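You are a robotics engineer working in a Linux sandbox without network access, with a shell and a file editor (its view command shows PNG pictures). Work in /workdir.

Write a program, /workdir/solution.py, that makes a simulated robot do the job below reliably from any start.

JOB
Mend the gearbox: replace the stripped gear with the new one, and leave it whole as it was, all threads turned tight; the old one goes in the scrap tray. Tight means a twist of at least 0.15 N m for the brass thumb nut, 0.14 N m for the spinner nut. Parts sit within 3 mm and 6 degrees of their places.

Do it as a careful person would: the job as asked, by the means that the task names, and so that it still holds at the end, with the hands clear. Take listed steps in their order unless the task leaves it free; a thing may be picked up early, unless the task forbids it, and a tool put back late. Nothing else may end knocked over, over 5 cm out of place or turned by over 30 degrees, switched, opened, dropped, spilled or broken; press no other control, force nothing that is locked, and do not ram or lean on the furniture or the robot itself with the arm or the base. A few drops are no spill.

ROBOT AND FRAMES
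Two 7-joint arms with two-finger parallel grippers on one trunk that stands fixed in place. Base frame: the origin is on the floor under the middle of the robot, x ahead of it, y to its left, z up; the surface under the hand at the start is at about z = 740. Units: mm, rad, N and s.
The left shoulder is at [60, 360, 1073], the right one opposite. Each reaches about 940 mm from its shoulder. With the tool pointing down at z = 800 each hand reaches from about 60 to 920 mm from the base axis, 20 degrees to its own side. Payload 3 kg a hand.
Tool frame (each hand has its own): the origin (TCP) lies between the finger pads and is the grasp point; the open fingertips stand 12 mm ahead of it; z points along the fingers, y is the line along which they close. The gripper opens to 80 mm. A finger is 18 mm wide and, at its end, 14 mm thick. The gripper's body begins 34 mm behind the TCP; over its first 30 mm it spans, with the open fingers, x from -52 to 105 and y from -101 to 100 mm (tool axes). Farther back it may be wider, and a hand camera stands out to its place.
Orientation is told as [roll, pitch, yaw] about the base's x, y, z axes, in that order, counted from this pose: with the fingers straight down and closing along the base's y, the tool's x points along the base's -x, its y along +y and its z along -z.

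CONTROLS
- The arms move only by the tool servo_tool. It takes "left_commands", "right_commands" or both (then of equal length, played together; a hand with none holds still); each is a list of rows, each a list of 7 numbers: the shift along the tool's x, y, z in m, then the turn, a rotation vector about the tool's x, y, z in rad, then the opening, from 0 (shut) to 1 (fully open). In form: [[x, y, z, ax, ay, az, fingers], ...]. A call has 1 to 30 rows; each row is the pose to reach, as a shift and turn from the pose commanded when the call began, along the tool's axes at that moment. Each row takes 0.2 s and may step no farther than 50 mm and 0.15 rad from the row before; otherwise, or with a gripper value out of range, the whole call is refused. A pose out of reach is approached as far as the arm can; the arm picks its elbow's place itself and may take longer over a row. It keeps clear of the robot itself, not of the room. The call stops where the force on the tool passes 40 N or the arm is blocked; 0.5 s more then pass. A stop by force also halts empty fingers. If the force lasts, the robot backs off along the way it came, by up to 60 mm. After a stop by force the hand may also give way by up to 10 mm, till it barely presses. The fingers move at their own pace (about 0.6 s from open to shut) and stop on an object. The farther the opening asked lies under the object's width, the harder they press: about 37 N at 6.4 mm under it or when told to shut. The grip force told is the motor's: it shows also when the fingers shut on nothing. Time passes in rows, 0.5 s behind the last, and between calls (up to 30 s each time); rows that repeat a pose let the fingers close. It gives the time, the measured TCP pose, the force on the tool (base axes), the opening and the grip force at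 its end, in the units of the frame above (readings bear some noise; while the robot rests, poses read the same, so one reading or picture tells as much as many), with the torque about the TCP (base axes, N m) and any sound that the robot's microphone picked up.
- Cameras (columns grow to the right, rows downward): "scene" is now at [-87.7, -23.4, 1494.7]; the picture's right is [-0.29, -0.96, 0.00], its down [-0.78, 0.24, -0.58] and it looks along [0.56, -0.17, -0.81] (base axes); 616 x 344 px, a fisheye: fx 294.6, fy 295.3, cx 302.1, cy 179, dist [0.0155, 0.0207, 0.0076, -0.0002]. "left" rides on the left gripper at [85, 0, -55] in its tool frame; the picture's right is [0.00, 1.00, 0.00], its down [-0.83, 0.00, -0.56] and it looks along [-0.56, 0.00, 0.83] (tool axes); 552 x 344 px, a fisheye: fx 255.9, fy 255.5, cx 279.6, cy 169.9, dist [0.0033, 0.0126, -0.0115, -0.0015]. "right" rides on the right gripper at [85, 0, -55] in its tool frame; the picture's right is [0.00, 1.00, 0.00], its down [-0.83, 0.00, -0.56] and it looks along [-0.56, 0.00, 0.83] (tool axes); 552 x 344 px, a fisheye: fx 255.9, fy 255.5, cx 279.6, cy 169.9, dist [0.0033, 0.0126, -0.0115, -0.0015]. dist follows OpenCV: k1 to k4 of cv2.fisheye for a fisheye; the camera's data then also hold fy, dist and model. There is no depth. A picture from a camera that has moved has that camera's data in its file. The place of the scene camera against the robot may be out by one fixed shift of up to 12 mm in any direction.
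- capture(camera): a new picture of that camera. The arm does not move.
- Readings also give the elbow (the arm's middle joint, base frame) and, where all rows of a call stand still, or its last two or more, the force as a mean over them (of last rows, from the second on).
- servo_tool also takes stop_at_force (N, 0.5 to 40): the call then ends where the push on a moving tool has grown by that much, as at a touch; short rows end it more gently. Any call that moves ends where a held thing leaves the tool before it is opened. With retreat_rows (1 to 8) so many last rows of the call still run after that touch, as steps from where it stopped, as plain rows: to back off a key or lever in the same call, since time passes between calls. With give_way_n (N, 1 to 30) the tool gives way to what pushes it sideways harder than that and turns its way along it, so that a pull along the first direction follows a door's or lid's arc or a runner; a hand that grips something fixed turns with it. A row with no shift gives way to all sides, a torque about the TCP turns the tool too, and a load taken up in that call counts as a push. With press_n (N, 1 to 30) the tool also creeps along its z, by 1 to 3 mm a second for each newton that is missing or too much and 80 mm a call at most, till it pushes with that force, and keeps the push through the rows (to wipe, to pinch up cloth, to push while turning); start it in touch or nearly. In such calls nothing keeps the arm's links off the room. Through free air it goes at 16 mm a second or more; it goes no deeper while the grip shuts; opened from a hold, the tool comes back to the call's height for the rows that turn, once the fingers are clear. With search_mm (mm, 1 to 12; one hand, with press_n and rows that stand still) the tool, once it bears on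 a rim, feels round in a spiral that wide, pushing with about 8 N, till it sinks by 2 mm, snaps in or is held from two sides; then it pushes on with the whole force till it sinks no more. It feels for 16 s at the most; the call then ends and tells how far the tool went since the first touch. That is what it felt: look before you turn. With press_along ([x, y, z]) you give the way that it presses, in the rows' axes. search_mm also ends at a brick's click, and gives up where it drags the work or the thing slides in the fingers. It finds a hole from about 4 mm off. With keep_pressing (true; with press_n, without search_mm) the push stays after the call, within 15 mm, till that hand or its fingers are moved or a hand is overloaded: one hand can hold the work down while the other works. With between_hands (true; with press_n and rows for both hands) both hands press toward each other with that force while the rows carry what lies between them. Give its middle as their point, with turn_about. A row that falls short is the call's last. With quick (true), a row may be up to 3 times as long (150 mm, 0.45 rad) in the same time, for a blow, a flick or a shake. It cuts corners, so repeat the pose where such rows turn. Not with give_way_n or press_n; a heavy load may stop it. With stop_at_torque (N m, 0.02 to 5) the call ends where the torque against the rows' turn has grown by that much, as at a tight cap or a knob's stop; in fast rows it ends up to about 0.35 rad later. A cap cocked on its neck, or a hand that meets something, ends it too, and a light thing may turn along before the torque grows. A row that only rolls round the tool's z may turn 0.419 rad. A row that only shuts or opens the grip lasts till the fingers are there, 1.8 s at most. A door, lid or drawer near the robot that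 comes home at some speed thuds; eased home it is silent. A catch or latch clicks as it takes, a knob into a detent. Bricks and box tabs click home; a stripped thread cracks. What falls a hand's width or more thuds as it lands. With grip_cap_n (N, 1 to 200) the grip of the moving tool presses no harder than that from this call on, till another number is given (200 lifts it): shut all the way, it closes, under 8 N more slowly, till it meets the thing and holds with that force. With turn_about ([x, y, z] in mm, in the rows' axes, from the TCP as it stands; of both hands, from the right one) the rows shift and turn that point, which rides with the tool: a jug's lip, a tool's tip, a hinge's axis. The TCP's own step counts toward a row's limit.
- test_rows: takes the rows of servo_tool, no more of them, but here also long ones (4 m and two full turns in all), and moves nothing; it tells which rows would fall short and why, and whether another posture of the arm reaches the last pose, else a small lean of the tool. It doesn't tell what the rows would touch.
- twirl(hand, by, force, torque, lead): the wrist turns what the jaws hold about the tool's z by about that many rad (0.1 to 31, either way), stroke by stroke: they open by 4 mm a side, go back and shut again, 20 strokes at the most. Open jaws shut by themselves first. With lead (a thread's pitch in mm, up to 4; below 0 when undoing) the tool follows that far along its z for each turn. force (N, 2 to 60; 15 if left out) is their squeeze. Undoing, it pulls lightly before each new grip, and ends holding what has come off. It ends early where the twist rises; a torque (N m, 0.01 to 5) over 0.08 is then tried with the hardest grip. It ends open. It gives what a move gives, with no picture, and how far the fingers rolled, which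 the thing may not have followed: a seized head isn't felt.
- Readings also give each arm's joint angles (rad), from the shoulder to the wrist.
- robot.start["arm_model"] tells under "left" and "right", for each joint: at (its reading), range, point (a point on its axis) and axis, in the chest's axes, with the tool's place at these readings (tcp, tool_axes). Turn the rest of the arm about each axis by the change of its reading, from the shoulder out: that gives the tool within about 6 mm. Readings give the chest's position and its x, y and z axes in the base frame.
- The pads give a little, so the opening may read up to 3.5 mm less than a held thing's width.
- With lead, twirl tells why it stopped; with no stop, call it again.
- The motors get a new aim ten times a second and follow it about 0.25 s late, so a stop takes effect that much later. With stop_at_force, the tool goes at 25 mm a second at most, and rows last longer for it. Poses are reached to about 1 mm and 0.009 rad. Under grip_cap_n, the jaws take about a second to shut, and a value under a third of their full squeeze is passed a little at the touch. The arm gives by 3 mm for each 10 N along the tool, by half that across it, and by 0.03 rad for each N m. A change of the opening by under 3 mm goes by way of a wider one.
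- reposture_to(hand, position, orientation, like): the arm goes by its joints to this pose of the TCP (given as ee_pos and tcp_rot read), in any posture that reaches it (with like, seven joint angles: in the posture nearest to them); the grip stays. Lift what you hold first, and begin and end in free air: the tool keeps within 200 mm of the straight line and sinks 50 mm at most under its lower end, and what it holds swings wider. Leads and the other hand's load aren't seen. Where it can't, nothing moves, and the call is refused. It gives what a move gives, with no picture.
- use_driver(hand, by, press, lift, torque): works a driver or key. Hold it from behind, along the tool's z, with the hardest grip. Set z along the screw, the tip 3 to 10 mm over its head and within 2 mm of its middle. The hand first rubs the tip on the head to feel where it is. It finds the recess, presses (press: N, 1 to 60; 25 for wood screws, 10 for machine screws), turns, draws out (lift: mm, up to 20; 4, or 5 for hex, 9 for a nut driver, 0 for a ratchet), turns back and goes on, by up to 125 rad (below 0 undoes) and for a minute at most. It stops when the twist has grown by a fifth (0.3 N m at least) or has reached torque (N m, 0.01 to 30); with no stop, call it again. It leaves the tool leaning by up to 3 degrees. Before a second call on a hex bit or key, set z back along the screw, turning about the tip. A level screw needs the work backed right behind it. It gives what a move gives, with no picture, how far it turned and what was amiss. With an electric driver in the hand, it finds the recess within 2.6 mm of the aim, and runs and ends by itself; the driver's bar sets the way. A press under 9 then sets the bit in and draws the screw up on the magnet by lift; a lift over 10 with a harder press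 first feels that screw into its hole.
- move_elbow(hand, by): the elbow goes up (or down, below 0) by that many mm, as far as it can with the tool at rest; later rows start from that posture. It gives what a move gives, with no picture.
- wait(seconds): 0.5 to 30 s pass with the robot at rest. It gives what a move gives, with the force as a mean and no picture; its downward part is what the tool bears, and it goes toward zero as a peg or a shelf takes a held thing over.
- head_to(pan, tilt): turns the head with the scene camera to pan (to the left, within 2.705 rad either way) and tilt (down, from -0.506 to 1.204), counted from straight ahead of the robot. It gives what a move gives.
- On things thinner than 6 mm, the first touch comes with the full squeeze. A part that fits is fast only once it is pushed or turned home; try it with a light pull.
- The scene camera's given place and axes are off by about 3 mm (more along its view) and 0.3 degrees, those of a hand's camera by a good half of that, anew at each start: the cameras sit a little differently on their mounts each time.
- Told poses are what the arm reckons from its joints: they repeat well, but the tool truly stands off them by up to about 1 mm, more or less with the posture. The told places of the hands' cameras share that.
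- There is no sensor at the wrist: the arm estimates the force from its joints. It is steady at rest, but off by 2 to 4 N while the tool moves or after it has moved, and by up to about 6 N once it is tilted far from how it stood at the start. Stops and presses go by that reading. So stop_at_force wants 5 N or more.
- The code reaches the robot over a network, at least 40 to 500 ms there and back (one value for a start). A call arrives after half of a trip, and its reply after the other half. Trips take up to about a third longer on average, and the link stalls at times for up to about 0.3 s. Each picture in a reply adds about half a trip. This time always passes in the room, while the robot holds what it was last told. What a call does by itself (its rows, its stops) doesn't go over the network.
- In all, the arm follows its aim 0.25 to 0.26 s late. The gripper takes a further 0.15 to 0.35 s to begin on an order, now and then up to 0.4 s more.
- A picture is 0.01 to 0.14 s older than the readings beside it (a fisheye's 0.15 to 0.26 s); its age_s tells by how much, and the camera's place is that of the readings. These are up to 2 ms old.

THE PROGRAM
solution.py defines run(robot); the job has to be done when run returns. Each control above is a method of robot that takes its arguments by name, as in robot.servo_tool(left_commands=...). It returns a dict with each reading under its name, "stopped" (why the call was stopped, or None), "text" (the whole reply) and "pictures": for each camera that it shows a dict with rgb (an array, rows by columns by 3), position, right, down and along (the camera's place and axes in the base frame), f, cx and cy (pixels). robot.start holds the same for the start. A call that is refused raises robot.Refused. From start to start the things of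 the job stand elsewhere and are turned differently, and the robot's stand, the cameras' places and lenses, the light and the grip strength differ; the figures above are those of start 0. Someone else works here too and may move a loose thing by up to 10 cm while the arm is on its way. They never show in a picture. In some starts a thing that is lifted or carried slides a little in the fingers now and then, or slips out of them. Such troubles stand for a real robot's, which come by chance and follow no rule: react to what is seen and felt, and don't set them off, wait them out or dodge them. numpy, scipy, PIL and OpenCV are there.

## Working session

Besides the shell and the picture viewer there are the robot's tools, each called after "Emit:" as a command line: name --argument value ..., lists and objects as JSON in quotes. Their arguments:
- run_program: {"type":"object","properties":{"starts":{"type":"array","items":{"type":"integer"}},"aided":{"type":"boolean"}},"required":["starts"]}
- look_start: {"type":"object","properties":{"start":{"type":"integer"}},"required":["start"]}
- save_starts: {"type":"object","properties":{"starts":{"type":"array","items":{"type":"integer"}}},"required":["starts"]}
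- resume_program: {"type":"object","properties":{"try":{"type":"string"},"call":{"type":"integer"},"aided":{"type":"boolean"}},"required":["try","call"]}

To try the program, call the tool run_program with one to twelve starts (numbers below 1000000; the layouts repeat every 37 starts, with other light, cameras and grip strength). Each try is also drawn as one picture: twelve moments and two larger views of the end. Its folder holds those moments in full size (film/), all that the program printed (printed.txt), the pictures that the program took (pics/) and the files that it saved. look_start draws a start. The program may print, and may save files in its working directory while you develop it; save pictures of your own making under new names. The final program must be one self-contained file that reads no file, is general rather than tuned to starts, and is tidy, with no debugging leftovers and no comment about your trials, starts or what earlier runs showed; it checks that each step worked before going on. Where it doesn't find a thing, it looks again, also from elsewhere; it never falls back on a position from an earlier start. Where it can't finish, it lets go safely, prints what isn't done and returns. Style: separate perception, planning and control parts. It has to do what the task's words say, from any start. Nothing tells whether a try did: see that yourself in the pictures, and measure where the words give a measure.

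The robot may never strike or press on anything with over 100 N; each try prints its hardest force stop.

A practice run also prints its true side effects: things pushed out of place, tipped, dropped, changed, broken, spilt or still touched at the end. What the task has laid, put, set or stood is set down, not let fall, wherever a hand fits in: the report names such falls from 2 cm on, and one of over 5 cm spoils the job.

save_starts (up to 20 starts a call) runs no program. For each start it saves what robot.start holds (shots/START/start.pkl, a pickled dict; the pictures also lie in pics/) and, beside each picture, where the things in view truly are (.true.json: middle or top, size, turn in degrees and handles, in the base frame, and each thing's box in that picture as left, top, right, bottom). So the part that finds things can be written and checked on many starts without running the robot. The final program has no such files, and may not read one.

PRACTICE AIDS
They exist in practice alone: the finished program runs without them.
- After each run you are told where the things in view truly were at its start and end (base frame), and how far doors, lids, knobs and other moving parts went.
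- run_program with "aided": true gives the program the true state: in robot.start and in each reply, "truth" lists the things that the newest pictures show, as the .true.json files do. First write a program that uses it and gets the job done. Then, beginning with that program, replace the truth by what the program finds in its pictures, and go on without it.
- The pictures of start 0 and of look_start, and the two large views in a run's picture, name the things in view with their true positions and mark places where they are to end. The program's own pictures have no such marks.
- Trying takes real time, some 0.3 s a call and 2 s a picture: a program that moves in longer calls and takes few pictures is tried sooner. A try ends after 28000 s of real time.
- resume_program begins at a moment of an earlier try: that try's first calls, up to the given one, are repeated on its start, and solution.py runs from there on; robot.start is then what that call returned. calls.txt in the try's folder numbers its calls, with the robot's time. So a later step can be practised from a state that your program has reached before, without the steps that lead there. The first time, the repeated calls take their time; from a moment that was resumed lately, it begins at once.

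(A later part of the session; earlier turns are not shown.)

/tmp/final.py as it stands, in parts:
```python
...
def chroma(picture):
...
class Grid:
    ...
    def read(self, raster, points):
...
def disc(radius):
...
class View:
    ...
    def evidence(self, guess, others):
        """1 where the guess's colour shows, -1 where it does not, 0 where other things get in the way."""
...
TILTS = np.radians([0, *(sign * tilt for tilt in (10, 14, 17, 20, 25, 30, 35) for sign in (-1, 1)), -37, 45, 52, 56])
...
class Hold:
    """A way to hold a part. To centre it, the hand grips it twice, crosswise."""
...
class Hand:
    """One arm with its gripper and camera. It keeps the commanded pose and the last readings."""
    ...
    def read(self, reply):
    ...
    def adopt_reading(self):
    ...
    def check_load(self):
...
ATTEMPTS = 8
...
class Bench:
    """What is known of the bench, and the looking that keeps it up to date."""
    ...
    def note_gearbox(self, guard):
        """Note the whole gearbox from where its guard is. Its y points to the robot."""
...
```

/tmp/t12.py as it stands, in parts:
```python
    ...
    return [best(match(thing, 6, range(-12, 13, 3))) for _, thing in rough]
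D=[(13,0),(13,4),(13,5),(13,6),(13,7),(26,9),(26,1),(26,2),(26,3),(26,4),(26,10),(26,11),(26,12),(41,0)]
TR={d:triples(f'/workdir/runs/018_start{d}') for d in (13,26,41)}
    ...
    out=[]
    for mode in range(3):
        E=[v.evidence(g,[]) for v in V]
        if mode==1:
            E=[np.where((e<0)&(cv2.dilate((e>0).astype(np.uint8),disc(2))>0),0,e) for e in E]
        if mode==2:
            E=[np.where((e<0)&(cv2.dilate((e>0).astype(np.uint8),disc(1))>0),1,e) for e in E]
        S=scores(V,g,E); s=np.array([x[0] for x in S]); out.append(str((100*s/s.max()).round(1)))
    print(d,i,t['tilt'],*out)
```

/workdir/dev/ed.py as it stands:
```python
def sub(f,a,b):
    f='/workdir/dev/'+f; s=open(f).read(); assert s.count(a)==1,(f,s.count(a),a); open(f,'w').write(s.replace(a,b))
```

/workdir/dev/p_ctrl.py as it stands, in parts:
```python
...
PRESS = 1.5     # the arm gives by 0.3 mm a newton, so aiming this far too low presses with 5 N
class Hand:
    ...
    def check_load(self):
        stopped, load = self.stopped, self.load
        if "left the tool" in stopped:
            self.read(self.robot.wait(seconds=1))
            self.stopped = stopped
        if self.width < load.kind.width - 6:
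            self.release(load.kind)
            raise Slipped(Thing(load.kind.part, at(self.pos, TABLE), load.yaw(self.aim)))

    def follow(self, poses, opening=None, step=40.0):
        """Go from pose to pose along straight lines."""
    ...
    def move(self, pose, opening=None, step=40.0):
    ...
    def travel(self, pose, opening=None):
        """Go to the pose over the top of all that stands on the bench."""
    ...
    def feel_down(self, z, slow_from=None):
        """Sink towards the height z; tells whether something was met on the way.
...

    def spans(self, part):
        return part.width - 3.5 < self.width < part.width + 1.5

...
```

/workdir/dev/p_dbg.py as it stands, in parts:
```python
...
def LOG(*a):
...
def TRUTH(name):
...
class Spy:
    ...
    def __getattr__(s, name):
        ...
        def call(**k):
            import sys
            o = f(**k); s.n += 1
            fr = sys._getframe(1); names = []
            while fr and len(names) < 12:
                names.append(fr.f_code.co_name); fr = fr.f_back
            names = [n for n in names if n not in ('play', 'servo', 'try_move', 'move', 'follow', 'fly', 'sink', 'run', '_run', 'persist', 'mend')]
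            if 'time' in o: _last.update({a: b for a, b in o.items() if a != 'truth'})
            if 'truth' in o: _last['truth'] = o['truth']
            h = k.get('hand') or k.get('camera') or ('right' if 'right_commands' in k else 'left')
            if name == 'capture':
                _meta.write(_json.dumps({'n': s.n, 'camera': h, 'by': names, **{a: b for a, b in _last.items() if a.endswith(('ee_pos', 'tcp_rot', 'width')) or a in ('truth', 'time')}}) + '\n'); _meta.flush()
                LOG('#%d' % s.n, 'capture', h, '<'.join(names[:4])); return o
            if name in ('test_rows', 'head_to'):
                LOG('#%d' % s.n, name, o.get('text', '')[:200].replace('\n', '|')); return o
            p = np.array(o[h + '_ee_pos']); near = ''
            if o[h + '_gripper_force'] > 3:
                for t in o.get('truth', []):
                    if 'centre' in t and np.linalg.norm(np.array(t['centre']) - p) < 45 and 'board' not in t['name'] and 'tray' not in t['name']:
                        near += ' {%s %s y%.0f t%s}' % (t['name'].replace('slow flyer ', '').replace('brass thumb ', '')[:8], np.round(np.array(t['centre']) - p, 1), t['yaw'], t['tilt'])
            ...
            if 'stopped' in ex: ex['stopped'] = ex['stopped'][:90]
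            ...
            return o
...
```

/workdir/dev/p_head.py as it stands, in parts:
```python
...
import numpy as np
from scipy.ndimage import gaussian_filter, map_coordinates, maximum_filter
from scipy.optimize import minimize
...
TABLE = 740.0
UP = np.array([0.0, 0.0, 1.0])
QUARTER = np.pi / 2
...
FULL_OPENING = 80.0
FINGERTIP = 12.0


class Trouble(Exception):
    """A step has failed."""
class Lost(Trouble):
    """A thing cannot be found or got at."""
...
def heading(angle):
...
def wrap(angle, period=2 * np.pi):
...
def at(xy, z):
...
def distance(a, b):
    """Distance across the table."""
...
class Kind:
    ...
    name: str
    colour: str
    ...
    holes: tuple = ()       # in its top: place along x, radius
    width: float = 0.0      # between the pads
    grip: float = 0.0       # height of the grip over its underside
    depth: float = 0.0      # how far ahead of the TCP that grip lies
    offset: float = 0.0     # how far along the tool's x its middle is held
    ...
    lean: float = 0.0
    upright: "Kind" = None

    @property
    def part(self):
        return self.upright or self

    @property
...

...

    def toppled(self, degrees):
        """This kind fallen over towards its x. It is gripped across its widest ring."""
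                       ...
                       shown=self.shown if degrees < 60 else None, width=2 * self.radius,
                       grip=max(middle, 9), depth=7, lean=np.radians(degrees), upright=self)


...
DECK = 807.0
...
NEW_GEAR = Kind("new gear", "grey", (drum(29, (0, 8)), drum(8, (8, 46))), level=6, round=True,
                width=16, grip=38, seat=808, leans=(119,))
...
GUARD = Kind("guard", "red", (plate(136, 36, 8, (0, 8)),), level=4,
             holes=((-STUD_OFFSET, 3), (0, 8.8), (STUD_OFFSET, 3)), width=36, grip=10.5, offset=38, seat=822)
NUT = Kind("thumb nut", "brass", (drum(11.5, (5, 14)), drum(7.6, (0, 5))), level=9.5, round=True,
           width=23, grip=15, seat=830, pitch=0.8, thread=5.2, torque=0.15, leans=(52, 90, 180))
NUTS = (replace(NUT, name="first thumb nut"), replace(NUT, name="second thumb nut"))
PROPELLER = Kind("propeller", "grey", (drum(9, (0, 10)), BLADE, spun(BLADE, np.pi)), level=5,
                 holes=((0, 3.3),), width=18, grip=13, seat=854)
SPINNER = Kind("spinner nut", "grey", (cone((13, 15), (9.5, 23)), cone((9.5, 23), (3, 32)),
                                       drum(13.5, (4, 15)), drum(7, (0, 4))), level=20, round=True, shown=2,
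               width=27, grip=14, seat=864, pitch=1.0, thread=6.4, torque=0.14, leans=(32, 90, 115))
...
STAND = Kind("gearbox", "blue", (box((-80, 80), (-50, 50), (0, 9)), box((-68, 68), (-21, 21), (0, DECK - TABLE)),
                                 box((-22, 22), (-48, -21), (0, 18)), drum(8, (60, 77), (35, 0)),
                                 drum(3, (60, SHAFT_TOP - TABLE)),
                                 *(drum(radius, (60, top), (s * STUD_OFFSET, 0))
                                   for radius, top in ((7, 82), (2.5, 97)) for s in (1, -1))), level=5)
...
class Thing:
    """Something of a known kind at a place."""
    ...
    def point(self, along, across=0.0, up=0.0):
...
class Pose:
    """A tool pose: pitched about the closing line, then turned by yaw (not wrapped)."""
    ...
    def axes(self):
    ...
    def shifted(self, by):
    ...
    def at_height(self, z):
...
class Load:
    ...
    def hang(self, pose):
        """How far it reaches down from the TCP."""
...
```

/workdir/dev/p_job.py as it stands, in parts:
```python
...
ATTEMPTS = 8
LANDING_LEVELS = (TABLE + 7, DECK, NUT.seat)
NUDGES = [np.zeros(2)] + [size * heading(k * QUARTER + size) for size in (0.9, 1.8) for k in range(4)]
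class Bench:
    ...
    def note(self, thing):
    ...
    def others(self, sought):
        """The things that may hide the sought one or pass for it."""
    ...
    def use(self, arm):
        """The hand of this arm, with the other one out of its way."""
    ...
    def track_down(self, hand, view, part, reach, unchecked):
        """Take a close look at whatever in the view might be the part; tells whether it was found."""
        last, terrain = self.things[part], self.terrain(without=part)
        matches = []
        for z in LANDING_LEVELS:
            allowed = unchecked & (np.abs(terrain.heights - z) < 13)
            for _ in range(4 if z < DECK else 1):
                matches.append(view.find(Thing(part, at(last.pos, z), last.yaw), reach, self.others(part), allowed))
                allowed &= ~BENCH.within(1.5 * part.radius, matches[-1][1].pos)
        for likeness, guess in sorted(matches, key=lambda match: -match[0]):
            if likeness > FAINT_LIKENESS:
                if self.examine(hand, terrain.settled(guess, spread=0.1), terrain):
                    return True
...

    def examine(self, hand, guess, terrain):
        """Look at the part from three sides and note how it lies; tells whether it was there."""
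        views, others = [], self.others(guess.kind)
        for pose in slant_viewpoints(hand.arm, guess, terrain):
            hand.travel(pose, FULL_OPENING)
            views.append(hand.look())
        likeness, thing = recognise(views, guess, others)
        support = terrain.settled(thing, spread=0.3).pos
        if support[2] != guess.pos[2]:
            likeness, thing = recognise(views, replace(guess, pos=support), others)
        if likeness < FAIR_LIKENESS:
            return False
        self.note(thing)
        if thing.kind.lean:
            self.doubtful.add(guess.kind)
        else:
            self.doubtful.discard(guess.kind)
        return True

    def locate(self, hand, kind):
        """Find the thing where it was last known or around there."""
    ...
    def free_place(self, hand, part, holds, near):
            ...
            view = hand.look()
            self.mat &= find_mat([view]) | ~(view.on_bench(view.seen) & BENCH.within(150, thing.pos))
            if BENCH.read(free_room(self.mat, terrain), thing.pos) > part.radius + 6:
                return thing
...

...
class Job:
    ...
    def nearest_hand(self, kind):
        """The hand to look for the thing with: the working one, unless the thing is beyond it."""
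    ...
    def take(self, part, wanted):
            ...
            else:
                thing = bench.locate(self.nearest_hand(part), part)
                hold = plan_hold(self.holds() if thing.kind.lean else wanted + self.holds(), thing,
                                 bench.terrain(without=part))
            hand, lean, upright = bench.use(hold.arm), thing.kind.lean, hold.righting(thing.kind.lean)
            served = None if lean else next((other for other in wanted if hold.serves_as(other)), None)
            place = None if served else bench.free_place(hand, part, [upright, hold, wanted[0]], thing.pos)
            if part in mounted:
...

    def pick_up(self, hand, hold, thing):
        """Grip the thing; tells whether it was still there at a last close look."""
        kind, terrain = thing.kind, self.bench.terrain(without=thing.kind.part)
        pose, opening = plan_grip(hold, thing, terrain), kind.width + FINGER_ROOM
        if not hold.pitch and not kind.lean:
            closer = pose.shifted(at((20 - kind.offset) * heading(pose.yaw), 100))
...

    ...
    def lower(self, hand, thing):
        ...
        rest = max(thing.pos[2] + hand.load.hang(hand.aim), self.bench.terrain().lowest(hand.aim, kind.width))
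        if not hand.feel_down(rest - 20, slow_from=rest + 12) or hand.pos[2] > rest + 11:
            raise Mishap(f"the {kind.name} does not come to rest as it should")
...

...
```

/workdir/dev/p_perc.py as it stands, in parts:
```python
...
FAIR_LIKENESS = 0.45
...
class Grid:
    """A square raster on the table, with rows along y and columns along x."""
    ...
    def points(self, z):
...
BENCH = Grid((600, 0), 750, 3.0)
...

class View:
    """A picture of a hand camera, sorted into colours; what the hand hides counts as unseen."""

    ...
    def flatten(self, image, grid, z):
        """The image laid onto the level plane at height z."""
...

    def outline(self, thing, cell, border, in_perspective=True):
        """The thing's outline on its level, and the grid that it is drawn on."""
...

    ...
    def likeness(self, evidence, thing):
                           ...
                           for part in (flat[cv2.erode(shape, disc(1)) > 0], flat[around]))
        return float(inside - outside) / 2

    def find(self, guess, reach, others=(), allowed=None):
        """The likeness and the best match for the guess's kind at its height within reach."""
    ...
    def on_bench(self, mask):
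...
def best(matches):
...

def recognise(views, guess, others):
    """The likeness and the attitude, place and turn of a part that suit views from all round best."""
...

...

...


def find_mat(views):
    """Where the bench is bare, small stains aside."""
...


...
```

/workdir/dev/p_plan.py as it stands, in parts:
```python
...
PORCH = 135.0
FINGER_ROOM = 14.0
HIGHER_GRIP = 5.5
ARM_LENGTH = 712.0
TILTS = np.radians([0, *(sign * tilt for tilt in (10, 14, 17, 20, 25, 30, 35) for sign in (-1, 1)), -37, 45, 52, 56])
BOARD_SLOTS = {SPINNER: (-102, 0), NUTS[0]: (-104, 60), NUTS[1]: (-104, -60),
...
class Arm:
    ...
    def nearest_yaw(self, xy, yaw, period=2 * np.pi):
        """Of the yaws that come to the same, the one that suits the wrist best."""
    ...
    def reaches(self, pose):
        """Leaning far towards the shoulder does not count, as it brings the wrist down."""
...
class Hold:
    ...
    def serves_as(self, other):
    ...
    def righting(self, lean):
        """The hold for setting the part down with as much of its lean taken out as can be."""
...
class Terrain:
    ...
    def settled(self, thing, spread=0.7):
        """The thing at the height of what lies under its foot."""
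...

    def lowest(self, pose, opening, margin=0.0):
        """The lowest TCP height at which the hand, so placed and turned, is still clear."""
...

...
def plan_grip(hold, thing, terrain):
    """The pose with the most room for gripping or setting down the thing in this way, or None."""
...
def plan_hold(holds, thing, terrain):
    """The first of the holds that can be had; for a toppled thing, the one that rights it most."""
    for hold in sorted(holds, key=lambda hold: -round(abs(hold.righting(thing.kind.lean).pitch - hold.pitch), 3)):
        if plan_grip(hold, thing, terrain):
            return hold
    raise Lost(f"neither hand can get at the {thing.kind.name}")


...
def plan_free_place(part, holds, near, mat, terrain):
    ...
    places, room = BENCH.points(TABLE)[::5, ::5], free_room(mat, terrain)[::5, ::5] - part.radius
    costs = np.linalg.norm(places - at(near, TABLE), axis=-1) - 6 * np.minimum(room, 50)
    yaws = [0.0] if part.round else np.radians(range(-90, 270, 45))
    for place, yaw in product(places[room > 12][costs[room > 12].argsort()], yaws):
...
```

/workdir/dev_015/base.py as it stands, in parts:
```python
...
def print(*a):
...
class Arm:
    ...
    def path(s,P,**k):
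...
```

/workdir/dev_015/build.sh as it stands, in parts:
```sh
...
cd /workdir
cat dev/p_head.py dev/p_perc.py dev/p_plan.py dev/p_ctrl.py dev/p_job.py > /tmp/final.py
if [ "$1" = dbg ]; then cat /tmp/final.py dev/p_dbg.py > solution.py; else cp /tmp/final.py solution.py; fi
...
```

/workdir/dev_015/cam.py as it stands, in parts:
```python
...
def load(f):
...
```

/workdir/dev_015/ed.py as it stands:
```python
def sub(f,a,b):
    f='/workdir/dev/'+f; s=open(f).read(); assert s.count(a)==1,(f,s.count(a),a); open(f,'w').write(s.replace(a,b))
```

```bash
cd /workdir/dev && python3 - <<'E'
s=open('/tmp/t12.py').read()
a=s.index("    for mode in range(3):"); b=s.index("        S=scores")
s=s[:a]+'''    for mode in range(3):
        E=[v.evidence(g,[]) for v in V]
        E=[matte(v,e,mode) for v,e in zip(V,E)]
'''+s[b:]
s=s.replace("D=[(13,0)",'''from scipy.ndimage import distance_transform_edt
def matte(v,e,mode):
    m=(e>0).astype(np.uint8)
    inner=cv2.erode(m,disc(1))>0; outer=cv2.dilate(m,disc(4))==0
    col=[gaussian_filter(v.picture['rgb'].astype(np.float32),(0.5,0.5,0)), chroma(v.picture), gaussian_filter(v.picture['rgb'].astype(np.float32),(0.5,0.5,0))**2][mode]
    fg,bg=(col[tuple(distance_transform_edt(~k,return_distances=False,return_indices=True))] for k in (inner,outer))
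    al=((col-bg)*(fg-bg)).sum(-1)/(((fg-bg)**2).sum(-1)+1e-6)
    return np.where(inner|outer|(e==0),e,np.clip(2*al-1,-1,1))
D=[(13,0)''')
open('/tmp/t13.py','w').write(s)
E
python3 /tmp/t13.py
```

```text
13 0 180 [ 68.3  63.1  54.9 100. ] [ 73.4  67.4  59.3 100. ] [ 66.   61.9  53.3 100. ]
13 4 90 [ 82.2  84.6 100.   53.1] [ 80.8  85.5 100.   51.2] [ 83.2  84.8 100.   54.2]
13 5 0 [100.   87.5  86.5  82.1] [100.   89.8  88.6  82.3] [100.   87.2  86.2  83.4]
13 6 50 [ 80.8 100.   89.9  63. ] [ 82.  100.   90.3  65. ] [ 81.  100.   90.   62.5]
13 7 0 [100.   97.8  94.6  84.2] [100.   99.1  97.9  86.3] [100.   98.7  95.5  84.4]
26 9 50 [ 80.6 100.   79.7  82.2] [ 80.3 100.   79.6  82.3] [ 80.5 100.   79.4  82.2]
26 1 0 [100.   86.3  85.7  84.3] [100.   89.5  87.6  84.9] [100.   86.3  84.6  84.3]
26 2 0 [100.   88.6  87.3  83.7] [100.   91.5  90.1  83.7] [100.   88.2  86.7  84.6]
26 3 0 [100.   88.6  86.6  84.1] [100.   91.1  88.9  83.5] [100.   88.3  85.9  85.3]
26 4 0 [100.   87.7  84.7  93.2] [100.   89.6  85.6  94.1] [100.   87.1  84.5  93.2]
26 10 0 [100.   86.9  84.9  90.5] [100.   88.2  85.2  90.9] [100.   87.1  85.1  91.3]
26 11 0 [100.   88.   86.9  84.6] [100.   90.1  88.   85.6] [100.   87.7  86.6  84.8]
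26 12 0 [100.   89.6  87.1  89.3] [100.   92.1  88.8  91. ] [100.   88.9  86.4  88.3]
41 0 0 [100.   84.6  83.8  88.2] [100.   84.9  83.8  84.7] [100.   84.7  84.3  89.3]
```

```bash
cd /workdir/dev && python3 - <<'E'
from ed import sub
# ---- model
sub('p_head.py','from scipy.ndimage import gaussian_filter,','from scipy.ndimage import distance_transform_edt, gaussian_filter,')
sub('p_head.py','''    width: float = 0.0      # between the pads
''','''    width: float = 0.0      # between the pads
    slack: float = 3.5      # by how much the opening may read less
''')
sub('p_head.py','''    upright: "Kind" = None

    @property
    def part(self):
        return self.upright or self
''','''    astray: "Kind" = None   # the part that this is, while it lies toppled or in an odd place

    @property
    def part(self):
        return self.astray or self
''')
sub('p_head.py','''lean=np.radians(degrees), upright=self)
''','''lean=np.radians(degrees), astray=self)

    def as_lump(self):
        """This kind as something to be gripped from any side, however wide it then is."""
        width = min(2 * self.radius, FULL_OPENING - FINGER_ROOM)
        return replace(self, round=True, width=width, slack=width - EMPTY_GRIP, lean=0.0)
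''')
sub('p_head.py','''FINGERTIP = 12.0
''','''FINGERTIP = 12.0
FINGER_ROOM = 14.0
EMPTY_GRIP = 6.2    # shut fingers read no more than this on the bare shaft
''')
sub('p_plan.py','FINGER_ROOM = 14.0\n','')
sub('p_head.py','grip=10.5, offset=38','grip=10.5, offset=44')
sub('p_ctrl.py','if self.width < load.kind.width - 6:','if self.width < EMPTY_GRIP:')
sub('p_ctrl.py','return part.width - 3.5 < self.width','return part.width - part.slack < self.width')

# ---- perception
sub('p_perc.py','''    def outline(self, thing,''','''    def sharpened(self, evidence):
        """The evidence with its borders put where the picture is half way between the two sides."""
        showing = (evidence > 0).astype(np.uint8)
        core, ground = cv2.erode(showing, disc(1)) > 0, cv2.dilate(showing, disc(4)) == 0
        if not core.any():
            return evidence
        image = gaussian_filter(self.picture["rgb"].astype(np.float32), (0.5, 0.5, 0))
        inner, outer = (image[tuple(distance_transform_edt(~side, return_indices=True)[1])]
                        for side in (core, ground))
        share = ((image - outer) * (inner - outer)).sum(axis=-1) / (np.square(inner - outer).sum(axis=-1) + 1)
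        return np.where(core | ground | (evidence == 0), evidence, np.clip(2 * share - 1, -1, 1))

    def outline(self, thing,''')
sub('p_perc.py','''        return float(inside - outside) / 2
''','''        return float(inside - outside) / 2 if (flat[shape > 0] > 0).mean() > 0.2 else 0.0
''')
s=open('p_perc.py').read()
a=s.index('def recognise('); b=s.index('def find_mat(')
s=s[:a]+'''def attitudes(views, guess, others):
    """For each attitude of the part, the score and the place that suit views from all round best."""
    part, cell = guess.kind, max(0.6, guess.kind.radius / 40)
    evidence = [view.sharpened(view.evidence(guess, others)) for view in views]

    def match(thing, reach, turns):
        grid = Grid(thing.pos, reach + part.radius + 1.3 * part.height, cell)
        flats = [view.flatten(image, grid, thing.pos[2] + part.level) for view, image in zip(views, evidence)]
        places, within = grid.points(thing.pos[2]), grid.within(reach, thing.pos)
        for turn in (0,) if thing.kind.round else np.radians(turns):
            turned = replace(thing, yaw=thing.yaw + turn)
            scores = sum(cv2.filter2D(flat, -1, view.outline(turned, cell, cell)[0].astype(np.float32))
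                         for view, flat in zip(views, flats))[within]
            yield scores.max(), replace(turned, pos=places[within][scores.argmax()])

    for kind in (part, *map(part.toppled, part.leans)):
        _, thing = best(match(replace(guess, kind=kind), 30, range(0, 360, 15) if kind.lean else (-10, 0, 10)))
        yield best(match(thing, 6, range(-9, 10, 3)))


def recognise(views, guesses, others):
    """The likeness and the attitude, place and turn of the part near one of the guesses."""
    _, thing = best(match for guess in guesses for match in attitudes(views, guess, others))
    return np.mean(sorted(view.likeness(view.evidence(thing, others), thing) for view in views)[1:]), thing


'''+s[b:]
open('p_perc.py','w').write(s)

# ---- planning
sub('p_plan.py','''    def lowest(self, pose''','''    def levels(self, thing):
        """The heights of whatever the thing may be resting on, if it is about where it is said to be."""
        heights = np.unique(self.heights[BENCH.within(thing.kind.radius + 10, thing.pos)])
        heights = heights[np.diff(heights, prepend=0) > 2.5]
        return heights[np.abs(heights - thing.pos[2]) < 30]

    def lowest(self, pose''')
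sub('p_plan.py','''    """The first of the holds that can be had; for a toppled thing, the one that rights it most."""
    for hold in sorted(holds, key=lambda hold: -round(abs(hold.righting(thing.kind.lean).pitch - hold.pitch), 3)):
        if plan_grip(hold, thing, terrain):
            return hold
    raise Lost(f"neither hand can get at the {thing.kind.name}")
''','''    """The first of the holds that can be had, or None; for a toppled thing, the one that rights it most."""
    holds = sorted(holds, key=lambda hold: -round(abs(hold.righting(thing.kind.lean).pitch - hold.pitch), 3))
    return next((hold for hold in holds if plan_grip(hold, thing, terrain)), None)


def drag_ways(thing, stand):
    """Ways to slide the thing without lifting it, each with the spot along it to press on."""
    if distance(thing.pos, stand.pos) < 8:      # it hangs on the shaft, so it can only swing round
        for turn, spot in product((wrap(stand.yaw + QUARTER - thing.yaw, np.pi),), (44, -44)):
            yield [replace(thing, yaw=thing.yaw + share * turn) for share in np.linspace(0, 1, 8)], spot
    elif thing.pos[2] < TABLE + 20:
        for length, angle in product((70, 110), np.radians((180, 135, 225, 90, 270, 45, 315, 0))):
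            shifts = np.linspace(0, 1, 12)[:, None] * at(length * heading(angle), 0)
            yield [replace(thing, pos=thing.pos + shift) for shift in shifts], 0


def plan_drag(holds, thing, stand, table, terrain):
    """An arm, the poses in which its fingertips slide the thing to where it can be gripped, and the result."""
    for way, spot in drag_ways(thing, stand):
        is_clear = spot or all(terrain.settled(step, spread=1).pos[2] < thing.pos[2] + 3 for step in way[3:])
        if not (is_clear and BENCH.read(table, way[-1].pos) and plan_hold(holds, way[-1], terrain)):
            continue
        for hold, yaw in product([hold for hold in holds if not hold.backwards], np.radians(range(0, 360, 15))):
            attitude = Pose(np.zeros(3), hold.arm.nearest_yaw(thing.pos, yaw), hold.pitch)
            tips = [step.point(spot, up=thing.kind.height + 9 * abs(np.sin(hold.pitch))) for step in way]
            poses = [attitude.shifted(tip - FINGERTIP * attitude.axes[:, 2]) for tip in tips]
            if all(hold.arm.reaches(pose) and terrain.lowest(pose, DRAG_OPENING) < pose.pos[2] + 1 for pose in poses):
                return hold.arm, poses, way[-1]
    raise Lost(f"neither hand can get at the {thing.kind.name}")
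''')
sub('p_plan.py','HIGHER_GRIP = 5.5\n','HIGHER_GRIP = 5.5\nDRAG_OPENING = 4.0\n')
sub('p_plan.py','''    costs = np.linalg.norm(places - at(near, TABLE), axis=-1) - 6 * np.minimum(room, 50)
''','''    elbow_room = distance_transform_edt(terrain.heights < DECK, BENCH.cell)[::5, ::5]
    costs = (np.linalg.norm(places - at(near, TABLE), axis=-1)
             - 6 * np.minimum(room, 50) - 4 * np.minimum(elbow_room, 130))
''')

# ---- job
sub('p_job.py','LANDING_LEVELS = (TABLE + 7, DECK, NUT.seat)','LANDING_LEVELS = (TABLE + 7, DECK + 4, NUT.seat, PROPELLER.seat)')
sub('p_job.py','''            allowed = unchecked & (np.abs(terrain.heights - z) < 13)
            for _ in range(4 if z < DECK else 1):
                matches.append(view.find(Thing(part, at(last.pos, z), last.yaw), reach, self.others(part), allowed))
''','''            guess = Thing(part, at(last.pos, z), last.yaw)
            showing = view.flatten(view.evidence(guess, others) > 0, BENCH, z + part.level) > 0
            allowed = unchecked & grown(showing, 9) & grown(np.abs(terrain.heights - z) < 12, 12)
            for _ in range(4 if z < DECK else 1):
                matches.append(view.find(guess, reach, others, allowed))
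''')
sub('p_job.py','''        last, terrain = self.things[part], self.terrain(without=part)
        matches = []
''','''        last, others, terrain = self.things[part], self.others(part), self.terrain(without=part)
        matches = []
''')
sub('p_job.py','if self.examine(hand, terrain.settled(guess, spread=0.1), terrain):','if self.examine(hand, guess, terrain):')
sub('p_job.py','''        views, others = [], self.others(guess.kind)
''','''        part, views = guess.kind, []
''')
sub('p_job.py','''        likeness, thing = recognise(views, guess, others)
        support = terrain.settled(thing, spread=0.3).pos
        if support[2] != guess.pos[2]:
            likeness, thing = recognise(views, replace(guess, pos=support), others)
        if likeness < FAIR_LIKENESS:
            return False
        self.note(thing)
        if thing.kind.lean:
            self.doubtful.add(guess.kind)
        else:
            self.doubtful.discard(guess.kind)
        return True
''','''        guesses = [replace(guess, pos=at(guess.pos, z)) for z in terrain.levels(guess)]
        likeness, thing = recognise(views, guesses or [guess], self.others(part))
        if likeness < FAIR_LIKENESS:
            return False
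        if thing.kind.lean or thing.pos[2] > TABLE + 20:
            thing = replace(thing, kind=replace(thing.kind, astray=part))
            self.doubtful.add(part)
        else:
            self.doubtful.discard(part)
        self.note(thing)
        return True
''')
sub('p_perc.py','''class View:
''','''def grown(mask, by):
    """A mask of the bench, grown by that many mm."""
    return cv2.dilate(mask.astype(np.uint8), disc(by / BENCH.cell)) > 0


class View:
''')
sub('p_job.py','''            self.mat &= find_mat([view]) | ~(view.on_bench(view.seen) & BENCH.within(150, thing.pos))
''','''            self.mat = np.where(view.on_bench(view.seen) & BENCH.within(150, thing.pos), find_mat([view]), self.mat)
''')
sub('p_job.py','''                thing = bench.locate(self.nearest_hand(part), part)
                hold = plan_hold(self.holds() if thing.kind.lean else wanted + self.holds(), thing,
                                 bench.terrain(without=part))
            hand, lean, upright = bench.use(hold.arm), thing.kind.lean, hold.righting(thing.kind.lean)
            served = None if lean else next((other for other in wanted if hold.serves_as(other)), None)
''','''                thing, hold = self.get_at(part, wanted)
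            hand, upright = bench.use(hold.arm), hold.righting(thing.kind.lean)
            served = None if thing.kind.astray else next((other for other in wanted if hold.serves_as(other)), None)
''')
sub('p_job.py','''    def pick_up(self, hand, hold, thing):
''','''    def get_at(self, part, wanted):
        """The part as it lies and a hold for it. Where there is none, it is slid into the open first."""
        bench = self.bench
        for _ in range(3):
            thing, terrain = bench.locate(self.nearest_hand(part), part), bench.terrain(without=part)
            holds = self.holds() if thing.kind.astray else wanted + self.holds()
            for option in (thing, replace(thing, kind=thing.kind.as_lump()))[:1 + bool(thing.kind.lean)]:
                hold = plan_hold(holds, option, terrain)
                if hold:
                    return option, hold
            arm, poses, result = plan_drag(self.holds(), thing, bench.things[STAND], bench.table, terrain)
            bench.use(arm).drag(poses)
            bench.note(result)
            bench.doubtful.add(part)
        raise Lost(f"the {part.name} cannot be slid into the open")

    def pick_up(self, hand, hold, thing):
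''')
sub('p_job.py','if not hold.pitch and not kind.lean:','if not hold.pitch and not kind.astray:')
sub('p_job.py','hand.pos[2] > rest + 11:','hand.pos[2] > rest + 20:')
sub('p_ctrl.py','''    def spans(self, part):''','''    def drag(self, poses):
        """Put the fingertips on what lies under the first pose and slide it along, pressing lightly."""
        top = poses[0].pos[2]
        self.travel(poses[0].at_height(top + 25), DRAG_OPENING)
        if self.feel_down(top - 8):
            pressing = self.pos[2] - PRESS
            self.follow([pose.at_height(pressing) for pose in poses])
        self.move(self.aim.shifted(10 * UP))

    def spans(self, part):''')
E
cd /workdir; sh dev/build.sh; grep -n "upright" solution.py
```

```text
1600 solution.py
116:    leans: tuple = ()       # degrees from upright at which it can come to rest
848:    """The nearest upright pose that the arm reaches and that is clear of the terrain."""
1132:        """Look for the thing, upright, in the view and note its place; tells whether it was there."""
1472:        """Get the part, upright, into one of the wanted holds, if need be by way of places on the mat."""
1479:            hand, upright = bench.use(hold.arm), hold.righting(thing.kind.lean)
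1481:            place = None if served else bench.free_place(hand, part, [upright, hold, wanted[0]], thing.pos)
1488:            self.set_down(hand, upright, place)
```

```bash
cd /workdir && cat > dev/p_inj.py <<'E'


# ---- practice harness: log decisions, and (with P_SLIP > 0) let parts go in mid-carry
import sys as _sys
P_SLIP = float('@P@'); MAXROW = float('@R@'); ONLY = '@O@'
_rng = np.random.default_rng(); _inj = {'left': None, 'count': {}}
_KEY = {'first': 'thumb', 'second': 'thumb', 'spinner': 'spinner', 'new': 'new gear', 'stripped': 'stripped', 'guard': 'guard', 'propeller': 'slow flyer'}
def TR(part, near):
    T = TRUTH(_KEY[part.name.split()[0]])
    t = min(T, key=lambda t: distance(t['centre'], near), default=None)
    return t and (t['centre'], 'yaw', t['yaw'], 'tilt', t['tilt'])
def _wrap(cls, name, after):
    f = getattr(cls, name)
    def g(self, *a, **k):
        r = f(self, *a, **k); after(self, r, *a); return r
    setattr(cls, name, g)
def _ex(self, r, hand, guess, terrain):
    t = self.things[guess.kind]
    LOG('EXAMINE', guess.kind.name, guess.pos, r, *((t.pos, 'yaw %.0f lean %.0f' % (np.degrees(t.yaw), np.degrees(t.kind.lean))) if r else ()), 'TRUE', TR(guess.kind, guess.pos))
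_wrap(Bench, 'examine', _ex)
_wrap(Job, 'get_at', lambda s, r, part, w: LOG('GETAT', part.name, r[0].pos, 'lean %.0f' % np.degrees(r[0].kind.lean), 'lump' * (r[0].kind.slack > 4), 'side', r[1].arm.side, 'pitch %.0f' % np.degrees(r[1].pitch), 'back' * r[1].backwards))
_wrap(Hand, 'drag', lambda s, r, poses: LOG('DRAG', poses[0], poses[-1].pos))
_wrap(Job, 'note_mishap', lambda s, r, part, m: LOG('MISHAP', m))
def _up(self, r, hand, thing):
    n = _inj['count'].get(thing.kind.part, 0)
    ok = not thing.kind.astray and n < 3 and (ONLY == 'all' or any(w in thing.kind.name for w in ONLY.split(',')))
    _inj['left'] = _rng.uniform(0, MAXROW) if ok and _rng.random() < P_SLIP else None
_wrap(Bench, 'take_up', _up)
def _servo(self, steps, **options):
    fr = _sys._getframe(1); names = []
    while fr: names.append(fr.f_code.co_name); fr = fr.f_back
    if self.load and _inj['left'] is not None and 'start_thread' not in names[:4] and self.opening == 0:
        w = 1.0 if 'carry' in names else 0.5
        k = int(_inj['left'] / w)
        if k < len(steps) and steps[k][0].pos[2] - self.load.hang(steps[k][0]) > TABLE + 12:
            _inj['left'] = None; part = self.load.kind.part; _inj['count'][part] = _inj['count'].get(part, 0) + 1
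            wide = min(self.load.kind.width + 5, 80)
            rest = (steps[k:] + steps[-1:] * 5)[:5]
            LOG('INJECT', part.name, steps[k][0].pos, [n for n in names if n in ('detach', 'carry', 'lower', 'slide_on', 'start_thread')])
            load, self.load = self.load, None
            _servo0(self, (steps[:k] + [(p, wide + 1e-3 * i) for i, (p, _) in enumerate(rest)])[-29:], **options)
            _servo0(self, [(self.aim, 0.0)] * 2)
            self.load = load; self.stopped = 'the held thing left the tool'; self.adopt_reading(); self.check_load()
            return
        _inj['left'] = max(0, _inj['left'] - w * len(steps))
    _servo0(self, steps, **options)
_servo0 = Hand.servo; Hand.servo = _servo
if P_SLIP: ATTEMPTS = 14
E
cat > dev/build.sh <<'E'
#!/bin/sh
# build.sh [dbg [p_slip maxrow only]]
cd /workdir
cat dev/p_head.py dev/p_perc.py dev/p_plan.py dev/p_ctrl.py dev/p_job.py > /tmp/final.py
if [ "$1" = dbg ]; then (cat /tmp/final.py dev/p_dbg.py; sed "s/@P@/${2:-0}/; s/@R@/${3:-30}/; s/@O@/${4:-all}/" dev/p_inj.py) > solution.py; else cp /tmp/final.py solution.py; fi
python3 -m py_compile solution.py && python3 -m pyflakes solution.py 2>/dev/null
wc -l solution.py
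E
sed -i "s/'follow', 'fly', 'sink', /'follow', 'fly', 'sink', '_servo', 'g', /" dev/p_dbg.py
cat > /tmp/t14.py <<'E'
import sys; sys.path.insert(0,'/workdir/dev')
from triples import *
st=pickle.load(open('/workdir/shots/4/start.pkl','rb'))
class R: start=st
hands=[Hand(R,'left'),Hand(R,'right')]
b=Bench(hands); b.note_gearbox(Thing(GUARD,at((750,200),822),QUARTER)); b.table=BENCH.points(0)[...,0]>530
H=[Hold(h.arm,p,backwards=bk) for p,bk,h in product(TILTS,(False,True),hands)]
for k in (SPINNER,PROPELLER): del b.things[k]
def test(th):
    t=time.time(); ter=b.terrain(without=th.kind.part)
    h=plan_hold(H,th,ter); out=[th.kind.name,th.pos,round(np.degrees(th.yaw)),'hold',h and (h.arm.side,round(np.degrees(h.pitch)))]
    if not h and th.kind.lean:
        h=plan_hold(H,replace(th,kind=th.kind.as_lump()),ter); out+=['lump',h and (h.arm.side,round(np.degrees(h.pitch)))]
    if not h:
        try:
            a,p,r=plan_drag(H,th,b.things[STAND],b.table,ter); out+=['drag',a.side,p[0],r.pos,r.yaw]
        except Lost as e: out+=['LOST']
    print(*out,'%.1fs'%(time.time()-t))
test(Thing(PROPELLER,at((683,198),740),1.52))
test(Thing(PROPELLER,at((715,198),749),1.52))
test(Thing(PROPELLER,at((815,198),740),1.52))
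test(Thing(PROPELLER,at((740,310),740),0.1))
test(Thing(NUTS[0].toppled(52),at((664,314),740),-0.7))
test(Thing(NUTS[0].toppled(90),at((685,200),740),1.5))
test(Thing(SPINNER.toppled(115),at((675,200),740),1.5))
test(Thing(NUTS[0],at((715,240),749),1.5))
test(Thing(NUTS[0],at((785,200),749),1.5))
test(Thing(NEW_GEAR.toppled(119),at((660,200),740),1.5))
for k in NUTS: del b.things[k]
test(Thing(GUARD,at((680,198),740),1.52))
for y in (29,45,70,90): test(Thing(GUARD,at((750,200),816),QUARTER+np.radians(y)))
E
python3 /tmp/t14.py
```

```text
propeller [683. 198. 740.] 87 hold None drag 1 Pose(pos=array([680.1 , 198.  , 763.82]), yaw=-4.440892098500626e-16, pitch=np.float64(-0.24434609527920614)) [613. 198. 740.] 1.52 0.1s
propeller [715. 198. 749.] 87 hold None LOST 1.9s
propeller [815. 198. 740.] 87 hold None LOST 0.6s
propeller [740. 310. 740.] 6 hold None drag 1 Pose(pos=array([740.  , 312.9 , 763.82]), yaw=-1.5707963267948952, pitch=np.float64(-0.24434609527920614)) [670. 310. 740.] 0.1 0.1s
first thumb nut [664. 314. 740.] -40 hold (1, 17) 0.0s
first thumb nut [685. 200. 740.] 86 hold None lump (1, -14) 0.1s
spinner nut [675. 200. 740.] 86 hold None lump (1, -10) 0.1s
first thumb nut [715. 240. 749.] 86 hold None drag 1 Pose(pos=array([709.93, 240.  , 777.68]), yaw=-3.141592653589793, pitch=np.float64(0.4363323129985824)) [645. 240. 749.] 1.5 0.6s
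first thumb nut [785. 200. 749.] 86 hold None LOST 0.8s
new gear [660. 200. 740.] 86 hold None lump (1, 0) 0.0s
guard [680. 198. 740.] 87 hold None drag 1 Pose(pos=array([677.1 , 198.  , 761.82]), yaw=-4.440892098500626e-16, pitch=np.float64(-0.24434609527920614)) [610. 198. 740.] 1.52 0.1s
guard [750. 200. 816.] 119 hold None drag 1 Pose(pos=array([727.19, 239.96, 837.38]), yaw=-0.7853981633974478, pitch=np.float64(-0.17453292519943295)) [750. 200. 816.] 3.141592653589793 0.1s
guard [750. 200. 816.] 135 hold None drag 1 Pose(pos=array([718.89, 231.11, 836.  ]), yaw=-3.1415926535897936, pitch=np.float64(0.0)) [750. 200. 816.] 3.141592653589793 0.0s
guard [750. 200. 816.] 160 hold (1, 0) 0.0s
guard [750. 200. 816.] 180 hold (1, 0) 0.0s
```

```bash
cd /workdir/dev && python3 - <<'E'
from ed import sub
sub('p_plan.py','''        for turn, spot in product((wrap(stand.yaw + QUARTER - thing.yaw, np.pi),), (44, -44)):
            yield [replace(thing, yaw=thing.yaw + share * turn) for share in np.linspace(0, 1, 8)], spot
    elif thing.pos[2] < TABLE + 20:
        for length, angle in product((70, 110), np.radians((180, 135, 225, 90, 270, 45, 315, 0))):
            shifts = np.linspace(0, 1, 12)[:, None] * at(length * heading(angle), 0)
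            yield [replace(thing, pos=thing.pos + shift) for shift in shifts], 0
''','''        turns = np.linspace(0, wrap(stand.yaw + QUARTER - thing.yaw, np.pi), 8)
        yield from product([[replace(thing, yaw=thing.yaw + turn) for turn in turns]], (44, -44))
    elif thing.pos[2] < TABLE + 20:
        spots = np.array([0] if thing.kind.round else [0, 0.85, -0.85]) * thing.kind.radius
        for spot, length, angle in product(spots, (70, 110), np.radians((180, 135, 225, 90, 270, 45, 315, 0))):
            way = [replace(thing, pos=thing.pos + at(gone * heading(angle), 0)) for gone in np.linspace(0, length, 12)]
            if all(terrain.settled(step, spread=1).pos[2] < thing.pos[2] + 3 for step in way[3:]):
                yield way, spot
''')
sub('p_plan.py','def drag_ways(thing, stand):','def drag_ways(thing, stand, terrain):')
sub('p_plan.py','''    for way, spot in drag_ways(thing, stand):
        is_clear = spot or all(terrain.settled(step, spread=1).pos[2] < thing.pos[2] + 3 for step in way[3:])
        if not (is_clear and BENCH.read(table, way[-1].pos) and plan_hold(holds, way[-1], terrain)):
''','''    for way, spot in drag_ways(thing, stand, terrain):
        if not (BENCH.read(table, way[-1].pos) and plan_hold(holds, way[-1], terrain)):
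''')
sub('p_ctrl.py','if self.feel_down(top - 8):','if self.feel_down(top - 20):')
E
python3 /tmp/t14.py | cut -c1-200; cd ..; sh dev/build.sh dbg 0.6 30
```

```text
propeller [683. 198. 740.] 87 hold None drag 1 Pose(pos=array([680.1 , 198.  , 763.82]), yaw=-4.440892098500626e-16, pitch=np.float64(-0.24434609527920614)) [613. 198. 740.] 1.52 0.1s
propeller [715. 198. 749.] 87 hold None drag 1 Pose(pos=array([717.76, 288.69, 773.89]), yaw=-1.3089969389957479, pitch=np.float64(-0.5235987755982988)) [605. 198. 749.] 1.52 2.5s
propeller [815. 198. 740.] 87 hold None drag 1 Pose(pos=array([820.79, 284.36, 763.38]), yaw=-2.3561944901923453, pitch=np.float64(-0.17453292519943295)) [815. 308. 740.] 1.52 0.7s
propeller [740. 310. 740.] 6 hold None drag 1 Pose(pos=array([740.  , 312.9 , 763.82]), yaw=-1.5707963267948952, pitch=np.float64(-0.24434609527920614)) [670. 310. 740.] 0.1 0.1s
first thumb nut [664. 314. 740.] -40 hold (1, 17) 0.0s
first thumb nut [685. 200. 740.] 86 hold None lump (1, -14) 0.1s
spinner nut [675. 200. 740.] 86 hold None lump (1, -10) 0.1s
first thumb nut [715. 240. 749.] 86 hold None drag 1 Pose(pos=array([709.93, 240.  , 777.68]), yaw=-3.141592653589793, pitch=np.float64(0.4363323129985824)) [645. 240. 749.] 1.5 0.7s
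first thumb nut [785. 200. 749.] 86 hold None LOST 0.9s
new gear [660. 200. 740.] 86 hold None lump (1, 0) 0.0s
guard [680. 198. 740.] 87 hold None drag 1 Pose(pos=array([677.1 , 198.  , 761.82]), yaw=-4.440892098500626e-16, pitch=np.float64(-0.24434609527920614)) [610. 198. 740.] 1.52 0.1s
guard [750. 200. 816.] 119 hold None drag 1 Pose(pos=array([727.19, 239.96, 837.38]), yaw=-0.7853981633974478, pitch=np.float64(-0.17453292519943295)) [750. 200. 816.] 3.141592653589793 0.1s
guard [750. 200. 816.] 135 hold None drag 1 Pose(pos=array([718.89, 231.11, 836.  ]), yaw=-3.1415926535897936, pitch=np.float64(0.0)) [750. 200. 816.] 3.141592653589793 0.0s
guard [750. 200. 816.] 160 hold (1, 0) 0.0s
guard [750. 200. 816.] 180 hold (1, 0) 0.0s
1695 solution.py
```

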